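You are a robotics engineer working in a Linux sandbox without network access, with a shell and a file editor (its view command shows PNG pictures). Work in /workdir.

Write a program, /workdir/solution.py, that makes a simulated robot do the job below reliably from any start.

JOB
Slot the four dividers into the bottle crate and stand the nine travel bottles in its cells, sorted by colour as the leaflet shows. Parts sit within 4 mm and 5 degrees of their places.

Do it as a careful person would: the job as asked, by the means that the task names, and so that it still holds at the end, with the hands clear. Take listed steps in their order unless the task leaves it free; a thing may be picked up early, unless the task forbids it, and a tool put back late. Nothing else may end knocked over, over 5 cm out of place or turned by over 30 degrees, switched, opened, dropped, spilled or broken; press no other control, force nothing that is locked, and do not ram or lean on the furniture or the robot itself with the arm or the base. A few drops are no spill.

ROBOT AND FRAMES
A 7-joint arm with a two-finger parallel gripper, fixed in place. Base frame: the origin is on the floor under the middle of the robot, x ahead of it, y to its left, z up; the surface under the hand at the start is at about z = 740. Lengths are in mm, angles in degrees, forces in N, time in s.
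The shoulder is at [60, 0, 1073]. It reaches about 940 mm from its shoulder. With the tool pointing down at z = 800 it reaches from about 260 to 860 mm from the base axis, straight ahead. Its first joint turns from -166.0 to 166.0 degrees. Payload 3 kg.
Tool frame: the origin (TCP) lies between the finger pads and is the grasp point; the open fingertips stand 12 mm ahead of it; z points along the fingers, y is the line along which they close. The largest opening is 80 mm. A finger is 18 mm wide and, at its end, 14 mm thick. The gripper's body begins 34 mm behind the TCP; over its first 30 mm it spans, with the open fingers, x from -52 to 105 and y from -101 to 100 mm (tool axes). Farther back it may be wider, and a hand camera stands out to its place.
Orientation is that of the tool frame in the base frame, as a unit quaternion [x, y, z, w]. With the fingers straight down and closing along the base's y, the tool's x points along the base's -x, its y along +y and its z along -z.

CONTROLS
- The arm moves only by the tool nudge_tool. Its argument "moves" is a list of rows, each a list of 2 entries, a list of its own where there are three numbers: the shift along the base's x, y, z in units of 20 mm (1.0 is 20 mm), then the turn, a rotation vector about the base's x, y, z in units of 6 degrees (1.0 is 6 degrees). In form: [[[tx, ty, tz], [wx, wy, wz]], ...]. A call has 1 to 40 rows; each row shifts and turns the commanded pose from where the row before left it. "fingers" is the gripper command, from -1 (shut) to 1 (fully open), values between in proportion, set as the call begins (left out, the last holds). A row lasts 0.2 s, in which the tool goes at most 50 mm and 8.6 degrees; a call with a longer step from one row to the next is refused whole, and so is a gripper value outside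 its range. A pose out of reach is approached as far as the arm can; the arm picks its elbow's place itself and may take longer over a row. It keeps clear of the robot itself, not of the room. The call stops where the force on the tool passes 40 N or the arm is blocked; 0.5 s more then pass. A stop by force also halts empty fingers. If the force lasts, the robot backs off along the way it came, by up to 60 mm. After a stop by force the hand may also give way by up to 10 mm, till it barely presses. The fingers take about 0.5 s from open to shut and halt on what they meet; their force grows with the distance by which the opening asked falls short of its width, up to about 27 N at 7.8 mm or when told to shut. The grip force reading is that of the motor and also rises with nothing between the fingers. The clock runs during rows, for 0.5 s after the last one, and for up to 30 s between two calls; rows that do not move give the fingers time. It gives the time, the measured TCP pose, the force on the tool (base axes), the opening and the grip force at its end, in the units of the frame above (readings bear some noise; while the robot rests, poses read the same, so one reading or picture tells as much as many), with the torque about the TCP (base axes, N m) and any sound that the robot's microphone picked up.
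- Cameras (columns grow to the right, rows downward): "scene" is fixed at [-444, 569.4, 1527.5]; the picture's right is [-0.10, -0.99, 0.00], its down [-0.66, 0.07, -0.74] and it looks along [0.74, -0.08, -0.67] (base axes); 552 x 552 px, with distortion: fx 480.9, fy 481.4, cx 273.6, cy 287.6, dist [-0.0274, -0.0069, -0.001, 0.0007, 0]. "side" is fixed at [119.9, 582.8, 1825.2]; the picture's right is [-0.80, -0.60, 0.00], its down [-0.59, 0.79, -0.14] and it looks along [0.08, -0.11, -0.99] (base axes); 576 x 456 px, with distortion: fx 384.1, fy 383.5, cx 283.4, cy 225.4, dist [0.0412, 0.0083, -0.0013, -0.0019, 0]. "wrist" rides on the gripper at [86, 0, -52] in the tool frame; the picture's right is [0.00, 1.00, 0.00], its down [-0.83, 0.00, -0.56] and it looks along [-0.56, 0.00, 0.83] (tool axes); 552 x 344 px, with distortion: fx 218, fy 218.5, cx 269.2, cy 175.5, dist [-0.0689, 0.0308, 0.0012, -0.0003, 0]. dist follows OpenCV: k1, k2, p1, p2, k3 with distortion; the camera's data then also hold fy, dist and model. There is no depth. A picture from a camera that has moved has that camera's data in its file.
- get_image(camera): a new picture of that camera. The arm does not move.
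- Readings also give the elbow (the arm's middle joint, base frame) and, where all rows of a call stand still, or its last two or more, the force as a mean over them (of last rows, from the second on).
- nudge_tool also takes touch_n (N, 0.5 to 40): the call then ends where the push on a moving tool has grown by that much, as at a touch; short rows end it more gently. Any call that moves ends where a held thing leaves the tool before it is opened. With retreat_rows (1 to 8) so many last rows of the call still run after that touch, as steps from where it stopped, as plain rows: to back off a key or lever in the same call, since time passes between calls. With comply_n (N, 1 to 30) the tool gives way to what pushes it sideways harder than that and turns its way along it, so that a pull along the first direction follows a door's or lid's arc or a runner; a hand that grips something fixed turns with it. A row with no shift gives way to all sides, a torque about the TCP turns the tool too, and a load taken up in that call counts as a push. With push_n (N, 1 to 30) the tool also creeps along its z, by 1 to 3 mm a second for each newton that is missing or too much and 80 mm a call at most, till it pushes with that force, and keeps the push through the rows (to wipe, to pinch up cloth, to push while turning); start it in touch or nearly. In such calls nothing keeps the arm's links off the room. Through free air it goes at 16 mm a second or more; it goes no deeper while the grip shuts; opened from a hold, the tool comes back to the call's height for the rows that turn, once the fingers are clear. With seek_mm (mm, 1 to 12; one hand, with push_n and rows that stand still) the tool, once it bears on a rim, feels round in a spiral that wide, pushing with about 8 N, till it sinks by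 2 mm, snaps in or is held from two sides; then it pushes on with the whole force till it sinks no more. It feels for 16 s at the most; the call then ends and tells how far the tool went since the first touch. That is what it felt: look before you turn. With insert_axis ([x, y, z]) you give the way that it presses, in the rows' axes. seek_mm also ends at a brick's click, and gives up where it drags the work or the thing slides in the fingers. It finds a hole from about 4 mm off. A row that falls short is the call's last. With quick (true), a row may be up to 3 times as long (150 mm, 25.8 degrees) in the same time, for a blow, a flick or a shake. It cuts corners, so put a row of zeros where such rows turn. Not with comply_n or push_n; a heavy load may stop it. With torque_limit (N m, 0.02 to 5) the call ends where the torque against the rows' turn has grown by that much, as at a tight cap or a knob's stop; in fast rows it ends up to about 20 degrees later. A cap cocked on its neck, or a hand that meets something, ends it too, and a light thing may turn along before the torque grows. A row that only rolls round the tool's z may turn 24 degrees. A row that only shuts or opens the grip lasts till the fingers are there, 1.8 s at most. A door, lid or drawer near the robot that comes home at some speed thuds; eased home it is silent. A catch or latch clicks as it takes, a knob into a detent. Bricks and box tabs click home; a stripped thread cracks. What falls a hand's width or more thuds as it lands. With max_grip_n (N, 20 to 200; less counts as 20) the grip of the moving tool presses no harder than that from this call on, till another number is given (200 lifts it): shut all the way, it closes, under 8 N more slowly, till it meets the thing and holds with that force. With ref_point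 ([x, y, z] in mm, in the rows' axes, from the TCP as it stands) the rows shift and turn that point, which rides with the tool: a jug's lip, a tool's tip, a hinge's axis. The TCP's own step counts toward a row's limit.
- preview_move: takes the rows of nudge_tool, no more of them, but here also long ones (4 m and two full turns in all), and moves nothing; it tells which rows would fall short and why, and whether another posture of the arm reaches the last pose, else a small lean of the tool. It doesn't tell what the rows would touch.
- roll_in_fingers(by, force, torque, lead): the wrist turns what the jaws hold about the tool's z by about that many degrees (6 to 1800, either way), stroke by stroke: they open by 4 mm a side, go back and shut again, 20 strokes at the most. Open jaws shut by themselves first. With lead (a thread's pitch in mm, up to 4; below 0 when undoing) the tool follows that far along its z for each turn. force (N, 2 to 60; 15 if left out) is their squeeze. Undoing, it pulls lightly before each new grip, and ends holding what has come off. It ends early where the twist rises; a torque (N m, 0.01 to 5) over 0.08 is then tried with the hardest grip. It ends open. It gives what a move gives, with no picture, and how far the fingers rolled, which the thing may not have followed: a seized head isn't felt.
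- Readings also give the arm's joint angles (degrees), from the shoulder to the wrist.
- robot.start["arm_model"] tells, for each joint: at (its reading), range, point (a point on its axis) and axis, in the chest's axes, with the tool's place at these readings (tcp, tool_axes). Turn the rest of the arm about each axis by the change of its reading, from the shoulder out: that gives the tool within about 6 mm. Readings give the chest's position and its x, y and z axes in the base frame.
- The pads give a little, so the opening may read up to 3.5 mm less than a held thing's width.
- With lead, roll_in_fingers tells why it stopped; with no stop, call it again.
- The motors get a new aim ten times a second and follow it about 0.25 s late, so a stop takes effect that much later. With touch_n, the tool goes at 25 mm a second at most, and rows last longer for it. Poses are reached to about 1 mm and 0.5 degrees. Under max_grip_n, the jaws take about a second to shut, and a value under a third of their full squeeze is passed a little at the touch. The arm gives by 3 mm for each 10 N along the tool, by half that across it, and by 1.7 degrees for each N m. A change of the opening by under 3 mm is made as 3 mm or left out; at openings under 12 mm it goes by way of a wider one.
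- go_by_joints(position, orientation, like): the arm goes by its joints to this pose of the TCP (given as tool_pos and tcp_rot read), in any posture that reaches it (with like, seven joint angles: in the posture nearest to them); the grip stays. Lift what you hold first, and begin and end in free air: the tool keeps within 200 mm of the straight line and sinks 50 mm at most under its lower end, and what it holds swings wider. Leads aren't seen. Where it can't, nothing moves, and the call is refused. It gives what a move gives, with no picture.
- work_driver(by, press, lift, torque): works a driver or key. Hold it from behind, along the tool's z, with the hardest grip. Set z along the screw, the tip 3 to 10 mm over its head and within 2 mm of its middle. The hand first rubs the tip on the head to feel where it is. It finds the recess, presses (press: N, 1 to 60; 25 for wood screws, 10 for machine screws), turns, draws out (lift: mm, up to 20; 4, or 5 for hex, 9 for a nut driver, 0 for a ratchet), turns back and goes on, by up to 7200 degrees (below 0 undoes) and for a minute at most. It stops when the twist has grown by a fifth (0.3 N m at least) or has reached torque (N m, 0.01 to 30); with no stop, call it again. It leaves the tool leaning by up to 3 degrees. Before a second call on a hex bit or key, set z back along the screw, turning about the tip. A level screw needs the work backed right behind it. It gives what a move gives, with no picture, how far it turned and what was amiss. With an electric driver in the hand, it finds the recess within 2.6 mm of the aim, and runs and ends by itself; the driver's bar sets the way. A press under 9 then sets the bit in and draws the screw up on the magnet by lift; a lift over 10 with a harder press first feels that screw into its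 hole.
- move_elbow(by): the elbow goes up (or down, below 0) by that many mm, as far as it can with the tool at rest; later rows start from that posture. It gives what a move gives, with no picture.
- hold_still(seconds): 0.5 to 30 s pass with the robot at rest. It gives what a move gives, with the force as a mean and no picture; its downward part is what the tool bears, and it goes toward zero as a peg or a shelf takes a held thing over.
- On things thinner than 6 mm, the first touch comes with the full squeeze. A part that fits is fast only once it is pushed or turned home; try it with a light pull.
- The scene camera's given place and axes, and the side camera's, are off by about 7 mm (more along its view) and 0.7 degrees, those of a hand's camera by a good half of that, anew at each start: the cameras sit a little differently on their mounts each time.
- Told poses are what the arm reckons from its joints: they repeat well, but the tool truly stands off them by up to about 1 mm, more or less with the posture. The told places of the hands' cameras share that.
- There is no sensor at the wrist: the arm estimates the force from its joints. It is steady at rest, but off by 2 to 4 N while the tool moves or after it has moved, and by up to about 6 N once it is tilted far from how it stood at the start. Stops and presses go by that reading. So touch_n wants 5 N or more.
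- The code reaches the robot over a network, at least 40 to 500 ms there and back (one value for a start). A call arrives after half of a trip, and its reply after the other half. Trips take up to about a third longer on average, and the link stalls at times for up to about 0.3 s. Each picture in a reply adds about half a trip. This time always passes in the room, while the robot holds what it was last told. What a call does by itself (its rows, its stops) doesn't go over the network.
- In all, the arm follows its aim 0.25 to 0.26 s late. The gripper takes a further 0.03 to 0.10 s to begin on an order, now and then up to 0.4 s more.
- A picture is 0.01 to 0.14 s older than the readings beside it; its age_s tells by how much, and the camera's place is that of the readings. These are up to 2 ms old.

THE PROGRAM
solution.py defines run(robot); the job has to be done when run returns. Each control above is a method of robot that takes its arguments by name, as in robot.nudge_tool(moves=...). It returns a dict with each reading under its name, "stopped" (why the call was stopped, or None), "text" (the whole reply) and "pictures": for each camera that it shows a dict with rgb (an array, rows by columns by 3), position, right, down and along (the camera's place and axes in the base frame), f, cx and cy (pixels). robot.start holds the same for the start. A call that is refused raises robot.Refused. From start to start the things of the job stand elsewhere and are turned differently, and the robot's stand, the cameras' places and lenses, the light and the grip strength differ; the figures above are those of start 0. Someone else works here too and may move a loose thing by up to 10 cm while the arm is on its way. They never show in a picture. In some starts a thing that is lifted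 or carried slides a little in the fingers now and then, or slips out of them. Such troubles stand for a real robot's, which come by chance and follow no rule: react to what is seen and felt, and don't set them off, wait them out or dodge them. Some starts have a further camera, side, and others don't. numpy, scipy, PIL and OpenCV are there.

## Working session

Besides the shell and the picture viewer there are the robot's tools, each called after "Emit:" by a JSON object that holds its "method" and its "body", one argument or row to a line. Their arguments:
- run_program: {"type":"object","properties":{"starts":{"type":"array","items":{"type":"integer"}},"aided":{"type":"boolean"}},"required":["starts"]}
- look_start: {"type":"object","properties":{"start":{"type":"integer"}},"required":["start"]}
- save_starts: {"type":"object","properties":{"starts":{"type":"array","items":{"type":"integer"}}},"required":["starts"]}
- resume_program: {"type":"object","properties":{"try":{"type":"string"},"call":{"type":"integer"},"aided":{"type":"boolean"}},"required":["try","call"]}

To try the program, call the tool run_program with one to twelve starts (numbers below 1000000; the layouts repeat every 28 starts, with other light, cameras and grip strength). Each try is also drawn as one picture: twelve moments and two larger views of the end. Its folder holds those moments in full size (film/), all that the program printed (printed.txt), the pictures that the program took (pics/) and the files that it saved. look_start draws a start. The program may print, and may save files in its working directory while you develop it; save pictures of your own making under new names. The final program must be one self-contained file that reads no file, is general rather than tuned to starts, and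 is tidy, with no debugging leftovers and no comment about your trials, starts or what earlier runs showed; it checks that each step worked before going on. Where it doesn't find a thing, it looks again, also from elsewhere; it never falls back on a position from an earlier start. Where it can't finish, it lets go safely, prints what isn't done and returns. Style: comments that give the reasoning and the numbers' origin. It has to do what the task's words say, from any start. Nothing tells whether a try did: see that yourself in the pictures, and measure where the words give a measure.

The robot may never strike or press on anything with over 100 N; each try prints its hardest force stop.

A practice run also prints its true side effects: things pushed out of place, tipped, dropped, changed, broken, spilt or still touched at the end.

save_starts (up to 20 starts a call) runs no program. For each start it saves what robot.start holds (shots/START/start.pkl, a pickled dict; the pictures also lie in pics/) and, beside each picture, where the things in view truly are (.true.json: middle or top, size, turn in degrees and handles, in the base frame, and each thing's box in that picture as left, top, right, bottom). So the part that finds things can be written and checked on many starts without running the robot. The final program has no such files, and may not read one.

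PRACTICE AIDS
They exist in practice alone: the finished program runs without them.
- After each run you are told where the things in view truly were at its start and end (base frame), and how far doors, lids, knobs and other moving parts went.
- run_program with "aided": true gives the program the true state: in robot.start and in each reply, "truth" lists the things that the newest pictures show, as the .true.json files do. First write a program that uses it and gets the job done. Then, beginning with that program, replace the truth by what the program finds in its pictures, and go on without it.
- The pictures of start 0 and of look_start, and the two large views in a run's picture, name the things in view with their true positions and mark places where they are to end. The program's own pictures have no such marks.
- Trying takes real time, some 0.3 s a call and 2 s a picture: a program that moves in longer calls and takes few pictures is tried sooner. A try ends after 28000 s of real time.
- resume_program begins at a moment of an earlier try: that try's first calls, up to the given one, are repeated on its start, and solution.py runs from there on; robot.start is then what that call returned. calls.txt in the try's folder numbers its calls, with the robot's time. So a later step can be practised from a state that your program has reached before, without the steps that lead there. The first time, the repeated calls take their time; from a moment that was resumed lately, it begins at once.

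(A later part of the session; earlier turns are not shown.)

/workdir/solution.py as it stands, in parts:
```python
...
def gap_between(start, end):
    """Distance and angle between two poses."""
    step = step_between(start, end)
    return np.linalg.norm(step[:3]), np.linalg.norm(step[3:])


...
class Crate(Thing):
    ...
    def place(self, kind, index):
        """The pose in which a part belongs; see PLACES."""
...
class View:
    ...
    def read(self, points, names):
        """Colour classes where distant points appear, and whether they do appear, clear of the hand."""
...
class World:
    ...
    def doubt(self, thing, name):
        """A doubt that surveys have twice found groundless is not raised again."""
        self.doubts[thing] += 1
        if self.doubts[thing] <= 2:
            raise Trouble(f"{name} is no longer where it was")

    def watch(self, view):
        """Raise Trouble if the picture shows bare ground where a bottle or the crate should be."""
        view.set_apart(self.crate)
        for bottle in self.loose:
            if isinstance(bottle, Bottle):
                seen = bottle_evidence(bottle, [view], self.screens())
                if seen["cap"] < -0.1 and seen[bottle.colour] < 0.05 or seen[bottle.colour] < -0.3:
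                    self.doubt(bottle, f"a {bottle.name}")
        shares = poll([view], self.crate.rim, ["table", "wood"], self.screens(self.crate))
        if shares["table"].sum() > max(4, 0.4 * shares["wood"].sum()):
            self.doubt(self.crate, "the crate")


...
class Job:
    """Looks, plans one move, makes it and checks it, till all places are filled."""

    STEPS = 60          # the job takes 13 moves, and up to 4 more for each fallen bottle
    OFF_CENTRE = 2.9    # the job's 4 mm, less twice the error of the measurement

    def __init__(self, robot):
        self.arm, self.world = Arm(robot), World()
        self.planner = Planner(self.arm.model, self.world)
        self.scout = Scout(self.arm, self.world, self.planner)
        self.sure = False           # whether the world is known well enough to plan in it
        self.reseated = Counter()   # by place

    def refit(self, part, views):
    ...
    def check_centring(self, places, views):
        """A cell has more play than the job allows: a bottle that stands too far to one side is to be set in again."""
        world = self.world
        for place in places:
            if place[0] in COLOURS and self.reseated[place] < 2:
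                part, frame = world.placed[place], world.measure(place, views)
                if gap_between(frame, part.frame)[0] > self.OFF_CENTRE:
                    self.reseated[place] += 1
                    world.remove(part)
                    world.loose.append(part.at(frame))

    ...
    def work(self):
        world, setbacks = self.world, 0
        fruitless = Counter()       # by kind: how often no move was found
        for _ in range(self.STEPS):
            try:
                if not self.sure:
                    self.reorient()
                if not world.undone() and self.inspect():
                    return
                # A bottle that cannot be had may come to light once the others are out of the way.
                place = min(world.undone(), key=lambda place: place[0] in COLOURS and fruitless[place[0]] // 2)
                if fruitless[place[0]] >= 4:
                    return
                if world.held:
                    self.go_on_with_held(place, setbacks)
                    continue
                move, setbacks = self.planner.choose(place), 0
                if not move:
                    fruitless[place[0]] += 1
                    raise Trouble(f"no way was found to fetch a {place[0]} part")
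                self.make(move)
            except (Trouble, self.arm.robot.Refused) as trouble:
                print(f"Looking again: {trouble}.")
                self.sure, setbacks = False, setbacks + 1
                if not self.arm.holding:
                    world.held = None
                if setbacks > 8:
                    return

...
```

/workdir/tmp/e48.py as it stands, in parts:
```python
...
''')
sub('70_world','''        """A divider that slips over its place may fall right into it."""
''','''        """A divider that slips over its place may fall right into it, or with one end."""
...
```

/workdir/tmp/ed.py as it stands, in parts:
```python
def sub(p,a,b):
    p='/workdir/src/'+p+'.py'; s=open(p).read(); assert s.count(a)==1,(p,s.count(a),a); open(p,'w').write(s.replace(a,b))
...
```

View /workdir/tmp/a.png

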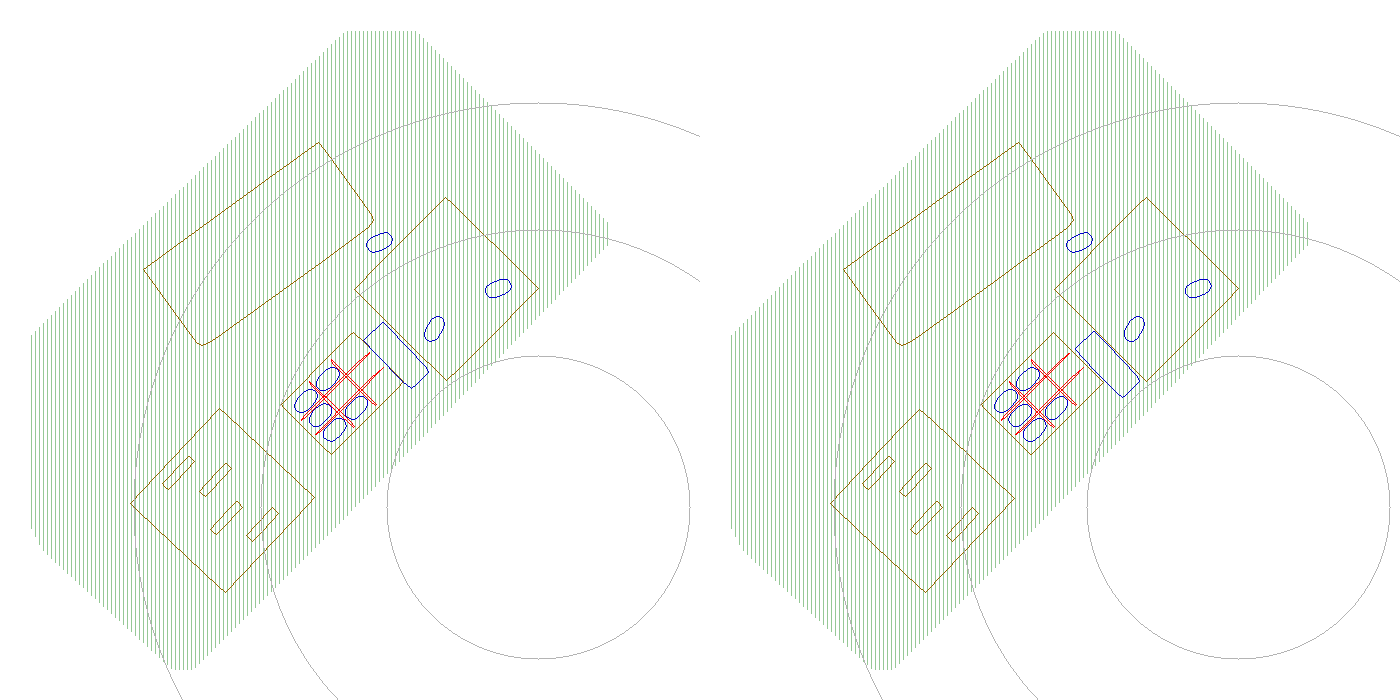

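```bash
cd /workdir && awk '$3>="c325" && $3<="c400" && length($3)==4' runs/042_start522/trace.txt | grep -v "crate@" | cut -c1-230 | head -30; grep -B7 -A3 "no longer" runs/042_start522/trace.txt runs/042_start519/trace.txt | cut -d/ -f3 | cut -c10-200
```

```text
 748  721 c325    fit v102 0.98 d [-0.1 -0.3 -0.6 -0.1  0.   0. ] short@[576.7 448.8 874.2] tilt89.7 err[ 1.4  0.2 -1.7] yaw-0.4 ttilt90
 748  721 c325    fit v102 0.98 d [ 0.  -0.2 -0.1 -0.1 -0.   0. ] short@[576.7 448.7 873.9] tilt89.6 err[ 1.4 -0.1 -1.8] yaw-0.4 ttilt90
 752  730 c328    fit v103 0.93 d [ 0.4 -0.4 -0.3 -0.3  0.1 -0.2] short@[576.5 448.4 873.5] tilt89.4 err[ 1.7 -0.4 -2. ] yaw-0.3 ttilt90
 752  730 c328    fit v103 0.89 d [ 0.6 -0.1 -3.9  0.  -3.2 -0. ] short@[576.2 443.9 873.4] tilt89.4 err[ 3.9 -0.5 -6. ] yaw-3.5 ttilt90
 754  736 c331    grip 2.8 [ 2.1 -0.5 -2.5]
 763  745 c335    held v104 0.97/1 d [-0.  -0.1 -0.2 -0.   0.   0.2] short@[ 265.5  546.8 1047.2] tilt0.2 err[ 1.6 -0.5 -1.8] yaw-0.2 ttilt0
 772  755 c339    held v105 0.99/1 d [-0.  -0.  -0.3 -0.1  0.   0.1] short@[263.1 548.2 859.8] tilt0.4 err[ 1.6  0.  -1.2] yaw-0.2 ttilt1
 774  757 c341    held v106 0.97/1 d [ 0.  -0.1 -0.3 -0.   0.  -0. ] short@[263.1 548.4 859.6] tilt0.3 err[ 1.7  0.2 -1.4] yaw-0.7 ttilt0
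 776  758 c343    held v107 0.96/1 d [-0.   0.1 -0.1 -0.   0.  -0. ] short@[263.8 548.4 860.2] tilt0.1 err[ 1.5  0.4 -0.8] yaw-0.6 ttilt0
 777  759 c345    held v108 1.00/1 d [ 0.  -0.3  0.1  0.  -0.   0. ] short@[263.5 547.8 859.6] tilt0.1 err[ 1.7 -0.5 -0.4] yaw-0.4 ttilt0
 780  763 c346    ! nudge_tool stopped in row 2: TOUCH [] [296.2, 579.6, 826.3] [0.7, 0.3, 0.6] [-0.08, 0.1, 0.05] 2.8
 782  763 c347    held v109 0.87/57 d [-0.1  0.4 -0.1  0.   7.8 -0. ] short@[263.3 547.3 821.1] tilt8.1 err[ 1.2  0.7 -0.7] yaw-0.6 ttilt8
 787  767 c350    held v110 0.90/1 d [-0.1  0.  -0.   0.  -0.   0.1] short@[263.4 547.6 860.1] tilt0.3 err[0.7 0.2 0.1] yaw-0.8 ttilt0
 789  769 c352    held v111 0.88/1 d [-0.2 -0.1 -0.1  0.  -0.   0.1] short@[264.7 547.4 859.6] tilt0.2 err[ 1.5  0.5 -0.4] yaw-0.3 ttilt1
 790  770 c354    held v112 0.89/1 d [ 0.1  0.1  0.  -0.  -0.  -0.1] short@[263.9 548.1 859.7] tilt0.2 err[ 1.4  0.2 -0.3] yaw-0.8 ttilt0
 792  772 c356    held v113 0.88/1 d [ 0.4 -0.3  0.2 -0.  -0.  -0. ] short@[263.8 547.3 859. ] tilt0.3 err[ 0.8 -0.3 -0. ] yaw-0.2 ttilt1
 795  774 c357    ! nudge_tool stopped in row 2: TOUCH [] [295.7, 578.9, 836.3] [-1.5, 0.0, -0.3] [-0.05, -0.17, 0.03] 2.8
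 796  774 c358    held v114 0.92/31 d [-0.1  0.5 -8.   0.   8.  -0. ] short@[262.  545.7 838.8] tilt7.9 err[-2.3  0.5  9.6] yaw-0.3 ttilt4
 800  778 c360    SHORT (np.float64(4.758360535795125), np.float64(0.8270055114218466)) [72.4, 25.9, -4.5, 120.5, -13.3, 19.8, 36.4] t: 778.9 | tool_pos: [295.1, 582.8, 867.9] | tcp_rot: [-0.372, 0.918, 0.052, 0.127] | wrist_force
 800  778 c360 PRINT Looking again: the arm fell short.
 800  778 c360 survey from v115
 802  781 c361    SHORT (np.float64(4.007110956932243), np.float64(0.7644966753434371)) [63.1, 13.9, 5.2, 102.6, -1.6, 63.3, 23.4] t: 781.0 | tool_pos: [296.1, 578.5, 1055.7] | tcp_rot: [-0.387, 0.922, 0.0, 0.003] | wrist_force: [
 837  811 c390 surveyed to v129 {} [15. 37. 59. 81.] table 739.5 boards 2 True [('pink', 91), ('teal', 91)]
 849  826 c393    ! nudge_tool stopped in row 7: TOUCH [] [365.9, 665.8, 787.8] [-2.3, 1.4, 1.3] [-0.24, -0.19, -0.07] 2.8
 853  832 c396    grip 2.6 [ 1.2  0.8 -2. ]
 859  839 c400    held v130 0.85/1 d [-0.3 -0.  -0.1 -0.  -0.   0.2] short@[ 263.2  549.  1046.2] tilt0.2 err[-0.6  0.5  0.2] yaw-0.3 ttilt0
-1429 1788 c927    fit v288 0.82 d [ 0.1  0.3 -0.5  0.1  0.2  0.1] orange@[597.  415.7 760.4] tilt95.7 err[ 0.5  0.1 -3. ] yaw-0.5 ttilt95
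-1431 1793 c930    grip 50.0 [-0.2  0.   1. ]
-1432 1795 c931    shortcut 18
-1442 1813 c945    fit v291 0.83 d [ 0.4  0.7  2.8  2.5 -0.4  0.7] orange@[637.3 479.1 755.2] tilt92.5 err[0.8 0.2 0.8] yaw-0.8 ttilt90
-1444 1813 c945 MOVE ('orange', -1) orange [637. 479. 755.] tilt 92 grip [ 0.  6. 41.] w 52 open 70 lean 47
-1446 1819 c948    fit v292 0.88 d [ 0.2 -0.1  0.1 -0.  -0.7  0. ] orange@[637.3 478.8 755.1] tilt92.5 err[1.  0.2 0.9] yaw-1.5 ttilt90
-1446 1819 c948    fit v292 0.89 d [-0.2 -0.1 -0.1 -0.   0.2 -0. ] orange@[637.3 479.1 755.1] tilt92.5 err[0.8 0.1 0.8] yaw-1.3 ttilt90
:1451 1831 c951 PRINT Looking again: a orange bottle is no longer where it was.
-1451 1831 c951 survey from v294
-1477 1858 c977 surveyed to v306 {} [15. 37. 59. 81.] table 739.5 boards 2 True [('orange', 91), ('orange', 91)]
-1478 1858 c977 MOVE ('orange', -1) orange [638. 478. 754.] tilt 91 grip [ 0.  6. 51.] w 52 open 70 lean 46
-1483 1876 c980    fit v306 0.86 d [-1.7 -0.1  1.2  0.  -0.9  0. ] orange@[637.  479.5 754.2] tilt91.2 err[ 0.4 -0.7  1.1] yaw-0.9 ttilt90
-1483 1876 c980    fit v306 0.86 d [-0.1 -0.1 -0.  -0.   0.  -0. ] orange@[637.  479.6 754.2] tilt91.2 err[ 0.3 -0.8  1. ] yaw-0.9 ttilt90
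:1488 1890 c983 PRINT Looking again: a orange bottle is no longer where it was.
-1488 1890 c983 survey from v308
-1514 1919 c1009 surveyed to v320 {} [15. 37. 59. 81.] table 739.5 boards 2 True [('orange', 90), ('orange', 91)]
-1515 1919 c1009 MOVE ('orange', -1) orange [639. 478. 754.] tilt 90 grip [-1.  6. 41.] w 52 open 69 lean 46

- 479  563 c260    fit v78 0.95 d [ 0.4 -0.2 -0.  -0.  -0.  -0.4] crate@[423.1 169.7 766.2] tilt0.0 err[ 0.3 -1.9 -0.8] yaw-0.3 ttilt0
- 479  563 c260    fit v78 0.93 d [ 0.4 -0.2 -0.  -0.  -0.  -0.4] crate@[423.1 169.7 766.2] tilt0.0 err[ 0.3 -1.9 -0.8] yaw-0.3 ttilt0
- 479  563 c260    fit v78 0.90 d [ 1.7  0.1 -0.4  0.   0.1  1. ] pink@[383.5 229.2 814.4] tilt0.1 err[ 0.7 -1.5 -0.6] yaw0.7 ttilt0
- 479  563 c260    CELL ('pink', -1) (1.7,0.1) yaw 1.0 true(1.0,0.0) yaw 0.0
- 482  563 c260 MOVE ('pink', 0) pink [ 641. -177.  765.] tilt 91 grip [0. 0. 0.] w 30 open 48 lean 1
- 485  573 c263    fit v79 0.81 d [-0.   0.7 -0.5 -0.1 -0.   0. ] pink@[ 640.3 -176.2  764.7] tilt91.3 err[ 0.4  1.3 -3.5] yaw-7.7 ttilt91
- 485  573 c263    fit v79 0.81 d [-0.  -0.  -0.1  0.1 -0.   0. ] pink@[ 640.3 -176.2  764.7] tilt91.3 err[ 0.3  1.3 -3.6] yaw-8.6 ttilt91
: 491  585 c266 PRINT Looking again: a pink bottle is no longer where it was.
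- 491  585 c266 survey from v81
- 526  633 c298 surveyed to v96 {} [-39. -17.   5.  27.  49.] table 739.2 boards 2 True [('teal', 90), ('pink', 91)]
- 533  633 c298 MOVE ('pink', 0) pink [ 637. -230.  754.] tilt 90 grip [0. 5. 0.] w 52 open 70 lean 3
```

```bash
cd /workdir && cat > tmp/e51.py <<'E'
from ed import *
sub('70_world','''self.doubt(bottle, f"a {bottle.name}")''','''self.doubt(bottle, f"one {bottle.name}")''')
sub('80_job','''    OFF_CENTRE = 2.9    # the job's 4 mm, less twice the error of the measurement
''','''    STEPS_PLACEHOLDER
''')
sub('80_job','''    STEPS = 60          # the job takes 13 moves, and up to 4 more for each fallen bottle
    STEPS_PLACEHOLDER
''','''    STEPS = 60              # the job takes 13 moves, and up to 4 more for each fallen bottle
    ALLOWED = (2.9, 4.0)    # the job's 4 mm and 5 degrees, less about twice the error of the measurement
''')
sub('80_job','''        """A cell has more play than the job allows: a bottle that stands too far to one side is to be set in again."""
''','''        """A cell has more play than the job allows: a bottle that stands to one side or askew is to be set in again."""
''')
sub('80_job','''if gap_between(frame, part.frame)[0] > self.OFF_CENTRE:''','''if np.any(np.greater(gap_between(frame, part.frame), self.ALLOWED)):''')
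sub('80_job','''f"no way was found to fetch a {place[0]} part"''','''f"no way was found to fetch the next {place[0]} part"''')
E
cd tmp && python3 e51.py && cd .. && awk 'length>120' src/*.py; python3 build.py final; cat src/00_head.py; grep -n -i "trial\|showed\|earlier\|start [0-9]\|layout\|debug\|todo\|practice\|truth\|open(" solution.py; python3 -m pyflakes solution.py 2>&1 | head; python3 - <<'E'
import re,collections
s=open('/workdir/solution.py').read()
names=set(re.findall(r'def (\w+)',s))|set(re.findall(r'^\s*([A-Z_]{3,}) =',s,re.M))
print([n for n in names if len(re.findall(r'\b'+n+r'\b',s))<2])
E
```

```text
2494 lines
"""Slot the four dividers into the bottle crate and stand the nine bottles in its cells.

The program keeps a 3-D model of everything on the table and fits it to pictures of the
wrist camera. It looks again before every grip and after every step, and takes its next
step from what it has seen, so that moved, slipped and fallen things are dealt with in the
same way as those that lie about at the start.

Lengths are in mm, angles in degrees, forces in N. A pose is a 4 x 4 matrix in the base frame.
The robot's sizes come from its description, those of the things from measuring them in pictures.
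A "share" is the part of a model's visible edges that lies within a pixel of an edge in the
pictures: 0.8 or more for a right pose in plain view, and less where the thing is far or in clutter.
"""
import copy
import functools
import itertools
from collections import Counter, namedtuple
from operator import itemgetter

import cv2
import numpy as np
from scipy import ndimage
from scipy.spatial import ConvexHull
from scipy.spatial.transform import Rotation

# The leaflet: long dividers, short dividers, then one colour of bottle after the other,
# each in its column, from left to right as seen from the crate's labelled side.
DIVIDERS = ("long", "short")
COLOURS = ("pink", "teal", "orange")
# The places in the order of filling. A finger does not fit between two bottles, so a column's
# middle cell comes last: until then it has room for a finger.
PLACES = [*itertools.product(DIVIDERS, (1, -1)), *itertools.product(COLOURS, (1, -1, 0))]

NOMINAL_TABLE = 740.0   # from the robot's description; measured anew on the crate


class Trouble(Exception):
    """A step did not go as planned; the program looks again and plans anew."""


python3.13: No module named pyflakes
[]
```

```bash
cd /workdir && cp solution.py tmp/final_043.py && rm -rf tmp/src_043 && cp -r src tmp/src_043 && tail -12 solution.py
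```

```text
            self.scout.rise()
        except (Trouble, self.arm.robot.Refused) as trouble:
            print(f"The hand could not be cleared: {trouble}.")


def run(robot):
    job = Job(robot)
    job.work()
    job.finish()
    undone = [kind + (" divider" if kind in DIVIDERS else " bottle") for kind, _ in job.world.undone()]
    if undone:
        print(f"Not in place: {', '.join(undone)}.")
```

Emit:
{"method": "run_program", "body": {
  "starts": [526,527,528,529,530,531,532,533,534,535]
}}

```text
start 526: the program ran to its end; ended at 841 s after 458 calls; force stops 0; side effects: none; picture: runs/043_start526/film.png
truly, at the start (base frame, mm): long divider middle [684.0, 511.0, 783.0], turned -69.0 degrees; short divider middle [566.0, 465.0, 783.0], turned -69.0 degrees; long divider middle [641.0, 452.0, 783.0], turned -69.0 degrees; short divider middle [523.0, 406.0, 783.0], turned -69.0 degrees; pink travel bottle middle [559.0, -102.0, 814.0], turned 121.0 degrees; pink travel bottle middle [460.0, -26.0, 814.0], turned 92.0 degrees; pink travel bottle middle [732.0, -216.0, 806.0], turned 104.0 degrees; teal travel bottle middle [721.0, 78.0, 755.0], turned 2.0 degrees; teal travel bottle middle [620.0, -187.0, 814.0], turned 31.0 degrees; teal travel bottle middle [465.0, -124.0, 814.0], turned 151.0 degrees; orange travel bottle middle [456.0, -220.0, 814.0], turned 135.0 degrees; orange travel bottle middle [637.0, -114.0, 814.0], turned 137.0 degrees; orange travel bottle middle [524.0, -6.0, 814.0], turned -8.0 degrees; bottle crate middle [575.0, 170.0, 767.0], turned -90.0 degrees; parts board middle [570.0, -119.0, 744.0], turned -90.0 degrees; parts board middle [603.0, 458.0, 751.0], turned -69.0 degrees
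truly, at the end (base frame, mm): long divider middle [595.0, 170.0, 784.0], turned -90.0 degrees; short divider middle [575.0, 201.0, 784.0], turned -180.0 degrees; long divider middle [555.0, 170.0, 784.0], turned -90.0 degrees; short divider middle [575.0, 139.0, 784.0], turned 180.0 degrees; pink travel bottle middle [534.0, 231.0, 815.0], turned 88.0 degrees; pink travel bottle middle [576.0, 231.0, 815.0], turned -90.0 degrees; pink travel bottle middle [615.0, 232.0, 815.0], turned 88.0 degrees; teal travel bottle middle [616.0, 171.0, 815.0], turned 90.0 degrees; teal travel bottle middle [576.0, 171.0, 815.0], turned -91.0 degrees; teal travel bottle middle [535.0, 169.0, 815.0], turned 90.0 degrees; orange travel bottle middle [576.0, 109.0, 815.0], turned -91.0 degrees; orange travel bottle middle [616.0, 110.0, 815.0], turned -88.0 degrees; orange travel bottle middle [535.0, 110.0, 815.0], turned -89.0 degrees; bottle crate middle [575.0, 170.0, 767.0], turned -90.0 degrees; leaflet middle [921.0, 233.0, 873.0], turned -90.0 degrees; parts board middle [601.0, 458.0, 751.0], turned -69.0 degrees

start 527: the program ran to its end; ended at 728 s after 436 calls; force stops 0; side effects: none; picture: runs/043_start527/film.png
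truly, at the start (base frame, mm): long divider middle [527.0, 428.0, 783.0], turned -77.0 degrees; short divider middle [404.0, 398.0, 783.0], turned -77.0 degrees; long divider middle [476.0, 374.0, 783.0], turned -77.0 degrees; short divider middle [353.0, 345.0, 783.0], turned -77.0 degrees; pink travel bottle middle [458.0, -206.0, 814.0], turned -94.0 degrees; pink travel bottle middle [324.0, -132.0, 814.0], turned -88.0 degrees; pink travel bottle middle [473.0, -321.0, 814.0], turned -105.0 degrees; teal travel bottle middle [531.0, -136.0, 814.0], turned -95.0 degrees; teal travel bottle middle [407.0, -294.0, 814.0], turned 147.0 degrees; teal travel bottle middle [346.0, -223.0, 814.0], turned -93.0 degrees; orange travel bottle middle [324.0, -315.0, 814.0], turned -137.0 degrees; orange travel bottle middle [558.0, -244.0, 814.0], turned -34.0 degrees; orange travel bottle middle [439.0, -135.0, 814.0], turned -99.0 degrees; parts board middle [438.0, -223.0, 744.0], turned -90.0 degrees; bottle crate middle [425.0, 70.0, 767.0], turned -90.0 degrees; leaflet middle [762.0, -35.0, 873.0], turned -88.0 degrees
truly, at the end (base frame, mm): long divider middle [405.0, 70.0, 784.0], turned 90.0 degrees; short divider middle [425.0, 101.0, 784.0], turned -180.0 degrees; long divider middle [445.0, 70.0, 784.0], turned 90.0 degrees; short divider middle [426.0, 40.0, 784.0], turned -180.0 degrees; pink travel bottle middle [385.0, 131.0, 815.0], turned -88.0 degrees; pink travel bottle middle [464.0, 131.0, 815.0], turned 90.0 degrees; pink travel bottle middle [424.0, 131.0, 815.0], turned 90.0 degrees; teal travel bottle middle [425.0, 70.0, 815.0], turned 89.0 degrees; teal travel bottle middle [385.0, 70.0, 815.0], turned -89.0 degrees; teal travel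 bottle middle [466.0, 70.0, 815.0], turned 90.0 degrees; orange travel bottle middle [384.0, 11.0, 815.0], turned -89.0 degrees; orange travel bottle middle [465.0, 9.0, 815.0], turned 89.0 degrees; orange travel bottle middle [425.0, 10.0, 815.0], turned 90.0 degrees; bottle crate middle [425.0, 70.0, 767.0], turned -90.0 degrees; leaflet middle [762.0, -35.0, 873.0], turned -88.0 degrees; parts board middle [439.0, 386.0, 751.0], turned -77.0 degrees

start 528: the program ran to its end; ended at 810 s after 423 calls; force stops 0; side effects: none; picture: runs/043_start528/film.png
truly, at the start (base frame, mm): long divider middle [590.0, 503.0, 783.0], turned -105.0 degrees; short divider middle [468.0, 536.0, 783.0], turned -105.0 degrees; long divider middle [520.0, 480.0, 783.0], turned -105.0 degrees; short divider middle [398.0, 513.0, 783.0], turned -105.0 degrees; pink travel bottle middle [454.0, -76.0, 814.0], turned -87.0 degrees; pink travel bottle middle [411.0, 23.0, 814.0], turned 118.0 degrees; pink travel bottle middle [635.0, -164.0, 806.0], turned -175.0 degrees; teal travel bottle middle [563.0, 28.0, 814.0], turned -140.0 degrees; teal travel bottle middle [471.0, -174.0, 814.0], turned 46.0 degrees; teal travel bottle middle [394.0, -56.0, 814.0], turned 79.0 degrees; orange travel bottle middle [394.0, -144.0, 814.0], turned 60.0 degrees; orange travel bottle middle [536.0, -92.0, 814.0], turned 139.0 degrees; orange travel bottle middle [486.0, 10.0, 814.0], turned -100.0 degrees; bottle crate middle [475.0, 220.0, 767.0], turned -90.0 degrees; parts board middle [493.0, 508.0, 751.0], turned -105.0 degrees; parts board middle [454.0, -76.0, 744.0], turned -93.0 degrees
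truly, at the end (base frame, mm): long divider middle [495.0, 220.0, 784.0], turned -90.0 degrees; short divider middle [476.0, 251.0, 784.0], turned -180.0 degrees; long divider middle [455.0, 220.0, 784.0], turned -90.0 degrees; short divider middle [476.0, 190.0, 784.0], turned 180.0 degrees; pink travel bottle middle [476.0, 281.0, 815.0], turned 91.0 degrees; pink travel bottle middle [515.0, 281.0, 815.0], turned 90.0 degrees; pink travel bottle middle [435.0, 281.0, 815.0], turned -91.0 degrees; teal travel bottle middle [476.0, 221.0, 815.0], turned 89.0 degrees; teal travel bottle middle [436.0, 221.0, 815.0], turned 88.0 degrees; teal travel bottle middle [517.0, 221.0, 815.0], turned -89.0 degrees; orange travel bottle middle [515.0, 160.0, 815.0], turned 90.0 degrees; orange travel bottle middle [435.0, 160.0, 815.0], turned 91.0 degrees; orange travel bottle middle [476.0, 161.0, 815.0], turned 90.0 degrees; bottle crate middle [475.0, 220.0, 767.0], turned -90.0 degrees; parts board middle [489.0, 510.0, 751.0], turned -105.0 degrees; leaflet middle [845.0, 197.0, 873.0], turned -88.0 degrees

start 529: the program ran to its end; ended at 973 s after 504 calls; force stops 0; side effects: none; picture: runs/043_start529/film.png
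truly, at the start (base frame, mm): long divider middle [159.0, 849.0, 783.0], turned -22.0 degrees; short divider middle [111.0, 732.0, 783.0], turned -22.0 degrees; long divider middle [172.0, 776.0, 783.0], turned -22.0 degrees; short divider middle [125.0, 659.0, 783.0], turned -22.0 degrees; pink travel bottle middle [530.0, 294.0, 814.0], turned -40.0 degrees; pink travel bottle middle [383.0, 287.0, 814.0], turned -178.0 degrees; pink travel bottle middle [734.0, 395.0, 765.0], turned 46.0 degrees; teal travel bottle middle [595.0, 504.0, 758.0], turned -45.0 degrees; teal travel bottle middle [593.0, 206.0, 814.0], turned 4.0 degrees; teal travel bottle middle [464.0, 267.0, 814.0], turned -130.0 degrees; orange travel bottle middle [515.0, 164.0, 814.0], turned 43.0 degrees; orange travel bottle middle [626.0, 368.0, 814.0], turned 67.0 degrees; orange travel bottle middle [504.0, 369.0, 814.0], turned -64.0 degrees; parts board middle [530.0, 293.0, 744.0], turned -46.0 degrees
truly, at the end (base frame, mm): long divider middle [308.0, 477.0, 784.0], turned -45.0 degrees; short divider middle [344.0, 470.0, 784.0], turned -135.0 degrees; long divider middle [337.0, 505.0, 784.0], turned 135.0 degrees; short divider middle [301.0, 513.0, 784.0], turned -135.0 degrees; pink travel bottle middle [250.0, 506.0, 815.0], turned -45.0 degrees; pink travel bottle middle [307.0, 563.0, 815.0], turned -45.0 degrees; pink travel bottle middle [278.0, 534.0, 815.0], turned 136.0 degrees; teal travel bottle middle [321.0, 491.0, 815.0], turned 136.0 degrees; teal travel bottle middle [351.0, 520.0, 815.0], turned -44.0 degrees; teal travel bottle middle [294.0, 463.0, 815.0], turned 135.0 degrees; orange travel bottle middle [393.0, 477.0, 815.0], turned -43.0 degrees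; orange travel bottle middle [365.0, 449.0, 815.0], turned -43.0 degrees; orange travel bottle middle [337.0, 420.0, 815.0], turned 135.0 degrees; bottle crate middle [322.0, 491.0, 767.0], turned -45.0 degrees; leaflet middle [636.0, 691.0, 873.0], turned -44.0 degrees; parts board middle [530.0, 293.0, 744.0], turned -46.0 degrees

start 530: the program ran to its end; ended at 958 s after 460 calls; force stops 0; side effects: none; picture: runs/043_start530/film.png
truly, at the start (base frame, mm): long divider middle [183.0, 816.0, 783.0], turned -17.0 degrees; short divider middle [147.0, 695.0, 783.0], turned -17.0 degrees; long divider middle [203.0, 745.0, 783.0], turned -17.0 degrees; short divider middle [167.0, 624.0, 783.0], turned -17.0 degrees; pink travel bottle middle [558.0, 280.0, 814.0], turned 140.0 degrees; pink travel bottle middle [405.0, 271.0, 814.0], turned -151.0 degrees; pink travel bottle middle [820.0, 250.0, 755.0], turned -64.0 degrees; teal travel bottle middle [561.0, 415.0, 814.0], turned -80.0 degrees; teal travel bottle middle [618.0, 223.0, 814.0], turned -58.0 degrees; teal travel bottle middle [468.0, 204.0, 814.0], turned -171.0 degrees; orange travel bottle middle [546.0, 155.0, 814.0], turned -28.0 degrees; orange travel bottle middle [646.0, 332.0, 814.0], turned 58.0 degrees; orange travel bottle middle [471.0, 351.0, 814.0], turned -9.0 degrees; bottle crate middle [357.0, 456.0, 767.0], turned -45.0 degrees
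truly, at the end (base frame, mm): long divider middle [343.0, 442.0, 784.0], turned 135.0 degrees; short divider middle [379.0, 435.0, 784.0], turned -135.0 degrees; long divider middle [372.0, 470.0, 784.0], turned 135.0 degrees; short divider middle [336.0, 477.0, 784.0], turned -135.0 degrees; pink travel bottle middle [286.0, 471.0, 815.0], turned 133.0 degrees; pink travel bottle middle [343.0, 528.0, 815.0], turned 138.0 degrees; pink travel bottle middle [313.0, 499.0, 815.0], turned 135.0 degrees; teal travel bottle middle [357.0, 457.0, 815.0], turned 134.0 degrees; teal travel bottle middle [330.0, 429.0, 815.0], turned 134.0 degrees; teal travel bottle middle [386.0, 485.0, 815.0], turned 134.0 degrees; orange travel bottle middle [429.0, 443.0, 815.0], turned 137.0 degrees; orange travel bottle middle [373.0, 385.0, 815.0], turned -43.0 degrees; orange travel bottle middle [401.0, 413.0, 815.0], turned -44.0 degrees; bottle crate middle [357.0, 456.0, 767.0], turned -45.0 degrees; leaflet middle [637.0, 599.0, 873.0], turned -51.0 degrees; parts board middle [555.0, 256.0, 744.0], turned -48.0 degrees

start 531: the program ran to its end; ended at 717 s after 414 calls; force stops 0; side effects: none; picture: runs/043_start531/film.png
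truly, at the start (base frame, mm): long divider middle [647.0, 614.0, 783.0], turned -83.0 degrees; short divider middle [522.0, 599.0, 783.0], turned -83.0 degrees; long divider middle [591.0, 567.0, 783.0], turned -83.0 degrees; short divider middle [465.0, 552.0, 783.0], turned -83.0 degrees; pink travel bottle middle [534.0, -61.0, 814.0], turned -82.0 degrees; pink travel bottle middle [439.0, 23.0, 814.0], turned -82.0 degrees; pink travel bottle middle [629.0, -166.0, 814.0], turned -171.0 degrees; teal travel bottle middle [580.0, 65.0, 814.0], turned -79.0 degrees; teal travel bottle middle [537.0, -149.0, 814.0], turned -97.0 degrees; teal travel bottle middle [417.0, -40.0, 814.0], turned 1.0 degrees; orange travel bottle middle [475.0, -168.0, 814.0], turned 135.0 degrees; orange travel bottle middle [617.0, -74.0, 814.0], turned 35.0 degrees; orange travel bottle middle [530.0, 27.0, 814.0], turned -97.0 degrees; parts board middle [534.0, -61.0, 744.0], turned -88.0 degrees
truly, at the end (base frame, mm): long divider middle [505.0, 220.0, 784.0], turned -90.0 degrees; short divider middle [525.0, 189.0, 784.0], turned 180.0 degrees; long divider middle [545.0, 220.0, 784.0], turned -90.0 degrees; short divider middle [525.0, 250.0, 784.0], turned -180.0 degrees; pink travel bottle middle [525.0, 281.0, 815.0], turned 90.0 degrees; pink travel bottle middle [566.0, 282.0, 815.0], turned -89.0 degrees; pink travel bottle middle [485.0, 281.0, 815.0], turned -90.0 degrees; teal travel bottle middle [525.0, 220.0, 815.0], turned 89.0 degrees; teal travel bottle middle [484.0, 220.0, 815.0], turned -87.0 degrees; teal travel bottle middle [565.0, 220.0, 815.0], turned -87.0 degrees; orange travel bottle middle [564.0, 160.0, 815.0], turned -91.0 degrees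; orange travel bottle middle [484.0, 159.0, 815.0], turned 92.0 degrees; orange travel bottle middle [525.0, 159.0, 815.0], turned 89.0 degrees; bottle crate middle [525.0, 220.0, 767.0], turned -90.0 degrees; leaflet middle [835.0, 305.0, 873.0], turned -93.0 degrees; parts board middle [534.0, -61.0, 744.0], turned -88.0 degrees

start 532: the program ran to its end; ended at 1032 s after 570 calls; force stops 0; side effects: none; picture: runs/043_start532/film.png
truly, at the start (base frame, mm): long divider middle [94.0, 830.0, 783.0], turned -34.0 degrees; short divider middle [23.0, 725.0, 783.0], turned -34.0 degrees; long divider middle [92.0, 756.0, 783.0], turned -34.0 degrees; short divider middle [21.0, 652.0, 783.0], turned -34.0 degrees; pink travel bottle middle [455.0, 341.0, 814.0], turned 92.0 degrees; pink travel bottle middle [337.0, 333.0, 814.0], turned -9.0 degrees; pink travel bottle middle [577.0, 342.0, 814.0], turned 92.0 degrees; teal travel bottle middle [434.0, 449.0, 814.0], turned -46.0 degrees; teal travel bottle middle [503.0, 263.0, 814.0], turned -51.0 degrees; teal travel bottle middle [394.0, 294.0, 814.0], turned 75.0 degrees; orange travel bottle middle [469.0, 209.0, 814.0], turned 155.0 degrees; orange travel bottle middle [595.0, 465.0, 765.0], turned 50.0 degrees; orange travel bottle middle [406.0, 388.0, 814.0], turned 22.0 degrees; parts board middle [438.0, 322.0, 744.0], turned -42.0 degrees; bottle crate middle [251.0, 491.0, 767.0], turned -45.0 degrees
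truly, at the end (base frame, mm): long divider middle [237.0, 477.0, 784.0], turned -45.0 degrees; short divider middle [273.0, 470.0, 784.0], turned -135.0 degrees; long divider middle [265.0, 506.0, 784.0], turned -45.0 degrees; short divider middle [230.0, 513.0, 784.0], turned -135.0 degrees; pink travel bottle middle [208.0, 535.0, 815.0], turned -45.0 degrees; pink travel bottle middle [179.0, 506.0, 815.0], turned -43.0 degrees; pink travel bottle middle [237.0, 563.0, 815.0], turned 137.0 degrees; teal travel bottle middle [225.0, 463.0, 815.0], turned -43.0 degrees; teal travel bottle middle [250.0, 491.0, 815.0], turned 136.0 degrees; teal travel bottle middle [280.0, 520.0, 815.0], turned 137.0 degrees; orange travel bottle middle [321.0, 477.0, 815.0], turned -46.0 degrees; orange travel bottle middle [294.0, 448.0, 815.0], turned -44.0 degrees; orange travel bottle middle [265.0, 419.0, 815.0], turned -46.0 degrees; bottle crate middle [251.0, 491.0, 767.0], turned -45.0 degrees; leaflet middle [393.0, 796.0, 873.0], turned -47.0 degrees; parts board middle [438.0, 322.0, 744.0], turned -42.0 degrees
Looking again: the part slipped out of the fingers.
Looking again: the part slipped out of the fingers.

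start 533: the program ran to its end; ended at 972 s after 543 calls; force stops 0; side effects: none; picture: runs/043_start533/film.png
truly, at the start (base frame, mm): long divider middle [232.0, 697.0, 783.0], turned -36.0 degrees; short divider middle [158.0, 594.0, 783.0], turned -36.0 degrees; long divider middle [228.0, 623.0, 783.0], turned -36.0 degrees; short divider middle [154.0, 520.0, 783.0], turned -36.0 degrees; pink travel bottle middle [592.0, 231.0, 814.0], turned 25.0 degrees; pink travel bottle middle [438.0, 221.0, 814.0], turned 47.0 degrees; pink travel bottle middle [829.0, 242.0, 755.0], turned -51.0 degrees; teal travel bottle middle [559.0, 368.0, 814.0], turned -85.0 degrees; teal travel bottle middle [659.0, 146.0, 814.0], turned 54.0 degrees; teal travel bottle middle [490.0, 108.0, 814.0], turned -13.0 degrees; orange travel bottle middle [549.0, 52.0, 814.0], turned -149.0 degrees; orange travel bottle middle [776.0, 307.0, 755.0], turned 136.0 degrees; orange travel bottle middle [497.0, 304.0, 814.0], turned 79.0 degrees; bottle crate middle [357.0, 385.0, 767.0], turned -45.0 degrees; parts board middle [193.0, 608.0, 751.0], turned -36.0 degrees
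truly, at the end (base frame, mm): long divider middle [343.0, 372.0, 784.0], turned 135.0 degrees; short divider middle [336.0, 407.0, 784.0], turned -135.0 degrees; long divider middle [372.0, 400.0, 784.0], turned 135.0 degrees; short divider middle [379.0, 365.0, 784.0], turned -135.0 degrees; pink travel bottle middle [343.0, 459.0, 815.0], turned -44.0 degrees; pink travel bottle middle [286.0, 400.0, 815.0], turned -43.0 degrees; pink travel bottle middle [314.0, 429.0, 815.0], turned 136.0 degrees; teal travel bottle middle [329.0, 358.0, 815.0], turned 135.0 degrees; teal travel bottle middle [387.0, 414.0, 815.0], turned -45.0 degrees; teal travel bottle middle [358.0, 386.0, 815.0], turned 135.0 degrees; orange travel bottle middle [429.0, 370.0, 815.0], turned 134.0 degrees; orange travel bottle middle [401.0, 343.0, 815.0], turned -43.0 degrees; orange travel bottle middle [372.0, 314.0, 815.0], turned -44.0 degrees; bottle crate middle [357.0, 385.0, 767.0], turned -45.0 degrees; parts board middle [192.0, 606.0, 751.0], turned -36.0 degrees; parts board middle [561.0, 201.0, 744.0], turned -43.0 degrees
Looking again: one orange bottle is no longer where it was.

start 534: the program ran to its end; ended at 825 s after 467 calls; force stops 0; side effects: none; picture: runs/043_start534/film.png
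truly, at the start (base frame, mm): long divider middle [670.0, -85.0, 783.0], turned -166.0 degrees; short divider middle [639.0, 38.0, 783.0], turned -166.0 degrees; long divider middle [616.0, -35.0, 783.0], turned -166.0 degrees; short divider middle [585.0, 88.0, 783.0], turned -166.0 degrees; pink travel bottle middle [158.0, -467.0, 814.0], turned -40.0 degrees; pink travel bottle middle [143.0, -305.0, 814.0], turned -26.0 degrees; pink travel bottle middle [215.0, -605.0, 806.0], turned 84.0 degrees; teal travel bottle middle [364.0, -414.0, 765.0], turned 35.0 degrees; teal travel bottle middle [100.0, -556.0, 814.0], turned -162.0 degrees; teal travel bottle middle [79.0, -358.0, 814.0], turned 126.0 degrees; orange travel bottle middle [50.0, -450.0, 814.0], turned -172.0 degrees; orange travel bottle middle [195.0, -530.0, 814.0], turned -154.0 degrees; orange travel bottle middle [197.0, -375.0, 814.0], turned -119.0 degrees; bottle crate middle [350.0, -251.0, 767.0], turned -135.0 degrees; leaflet middle [660.0, -445.0, 873.0], turned -130.0 degrees
truly, at the end (base frame, mm): long divider middle [364.0, -265.0, 784.0], turned 45.0 degrees; short divider middle [328.0, -272.0, 784.0], turned 135.0 degrees; long divider middle [336.0, -237.0, 784.0], turned 45.0 degrees; short divider middle [372.0, -230.0, 784.0], turned 135.0 degrees; pink travel bottle middle [394.0, -208.0, 815.0], turned 45.0 degrees; pink travel bottle middle [422.0, -236.0, 815.0], turned 44.0 degrees; pink travel bottle middle [364.0, -181.0, 815.0], turned -133.0 degrees; teal travel bottle middle [351.0, -250.0, 815.0], turned 43.0 degrees; teal travel bottle middle [323.0, -223.0, 815.0], turned 45.0 degrees; teal travel bottle middle [377.0, -280.0, 815.0], turned -135.0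 degrees; orange travel bottle middle [336.0, -323.0, 815.0], turned 47.0 degrees; orange travel bottle middle [278.0, -266.0, 815.0], turned 45.0 degrees; orange travel bottle middle [306.0, -295.0, 815.0], turned 43.0 degrees; bottle crate middle [350.0, -251.0, 767.0], turned -135.0 degrees; leaflet middle [660.0, -445.0, 873.0], turned -130.0 degrees; parts board middle [142.0, -455.0, 744.0], turned -145.0 degrees

start 535: the program ran to its end; ended at 796 s after 452 calls; force stops 0; side effects: none; picture: runs/043_start535/film.png
truly, at the start (base frame, mm): long divider middle [193.0, 841.0, 783.0], turned -69.0 degrees; short divider middle [75.0, 796.0, 783.0], turned -69.0 degrees; long divider middle [150.0, 781.0, 783.0], turned -69.0 degrees; short divider middle [32.0, 736.0, 783.0], turned -69.0 degrees; pink travel bottle middle [506.0, 383.0, 814.0], turned -148.0 degrees; pink travel bottle middle [279.0, 411.0, 755.0], turned 69.0 degrees; pink travel bottle middle [616.0, 489.0, 806.0], turned -40.0 degrees; teal travel bottle middle [506.0, 468.0, 814.0], turned 89.0 degrees; teal travel bottle middle [609.0, 325.0, 814.0], turned -90.0 degrees; teal travel bottle middle [468.0, 314.0, 814.0], turned 114.0 degrees; orange travel bottle middle [510.0, 246.0, 814.0], turned 61.0 degrees; orange travel bottle middle [588.0, 412.0, 814.0], turned -56.0 degrees; orange travel bottle middle [376.0, 450.0, 797.0], turned -135.0 degrees; parts board middle [521.0, 349.0, 744.0], turned -47.0 degrees; bottle crate middle [322.0, 562.0, 767.0], turned -45.0 degrees
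truly, at the end (base frame, mm): long divider middle [308.0, 548.0, 784.0], turned -45.0 degrees; short divider middle [343.0, 541.0, 784.0], turned -135.0 degrees; long divider middle [336.0, 576.0, 784.0], turned -45.0 degrees; short divider middle [300.0, 584.0, 784.0], turned -135.0 degrees; pink travel bottle middle [249.0, 578.0, 815.0], turned -44.0 degrees; pink travel bottle middle [277.0, 605.0, 815.0], turned 135.0 degrees; pink travel bottle middle [307.0, 634.0, 815.0], turned 135.0 degrees; teal travel bottle middle [293.0, 535.0, 815.0], turned 135.0 degrees; teal travel bottle middle [349.0, 591.0, 815.0], turned -43.0 degrees; teal travel bottle middle [321.0, 563.0, 815.0], turned -46.0 degrees; orange travel bottle middle [366.0, 519.0, 815.0], turned -44.0 degrees; orange travel bottle middle [337.0, 491.0, 815.0], turned 134.0 degrees; orange travel bottle middle [392.0, 548.0, 815.0], turned -45.0 degrees; bottle crate middle [322.0, 562.0, 767.0], turned -45.0 degrees; parts board middle [106.0, 786.0, 751.0], turned -69.0 degrees; parts board middle [521.0, 349.0, 744.0], turned -47.0 degrees
```

```bash
cd /workdir && cmp solution.py tmp/final_043.py && echo same && wc -l solution.py && python3 -c "import ast;ast.parse(open('solution.py').read());print('ok')" && ls runs | grep 043 && for d in runs/043_start532 runs/043_start533; do echo == $d; ls $d; cat $d/printed.txt; done
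```

```text
same
2494 solution.py
ok
043_start526
043_start527
043_start528
043_start529
043_start530
043_start531
043_start532
043_start533
043_start534
043_start535
== runs/043_start532
calls.txt
film
film.png
pics
printed.txt
solution.py
Looking again: the part slipped out of the fingers.
Looking again: the part slipped out of the fingers.
== runs/043_start533
calls.txt
film
film.png
pics
printed.txt
solution.py
Looking again: one orange bottle is no longer where it was.
```

View /workdir/runs/043_start532/film.png

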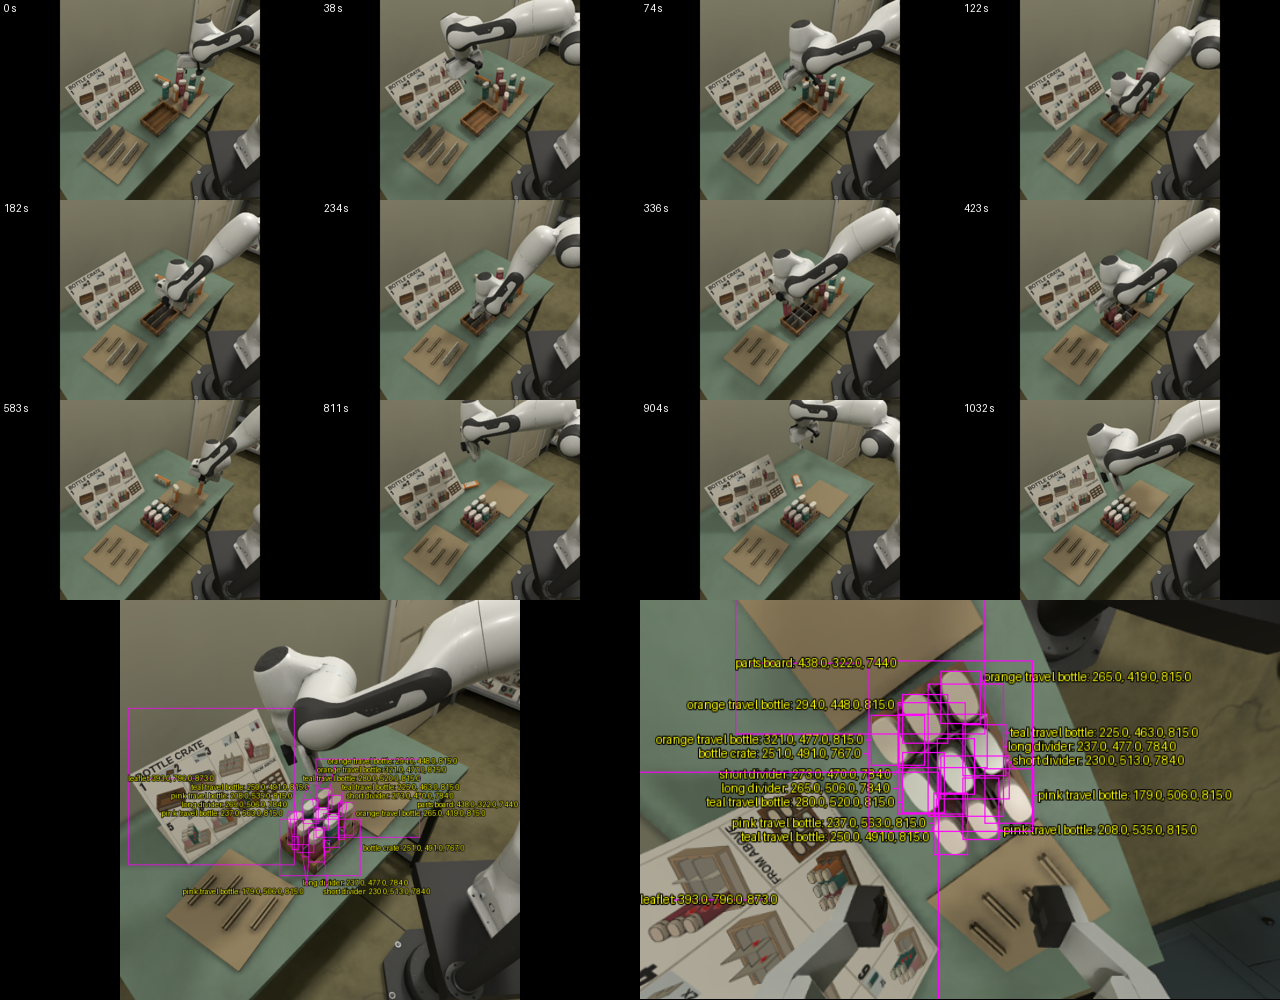

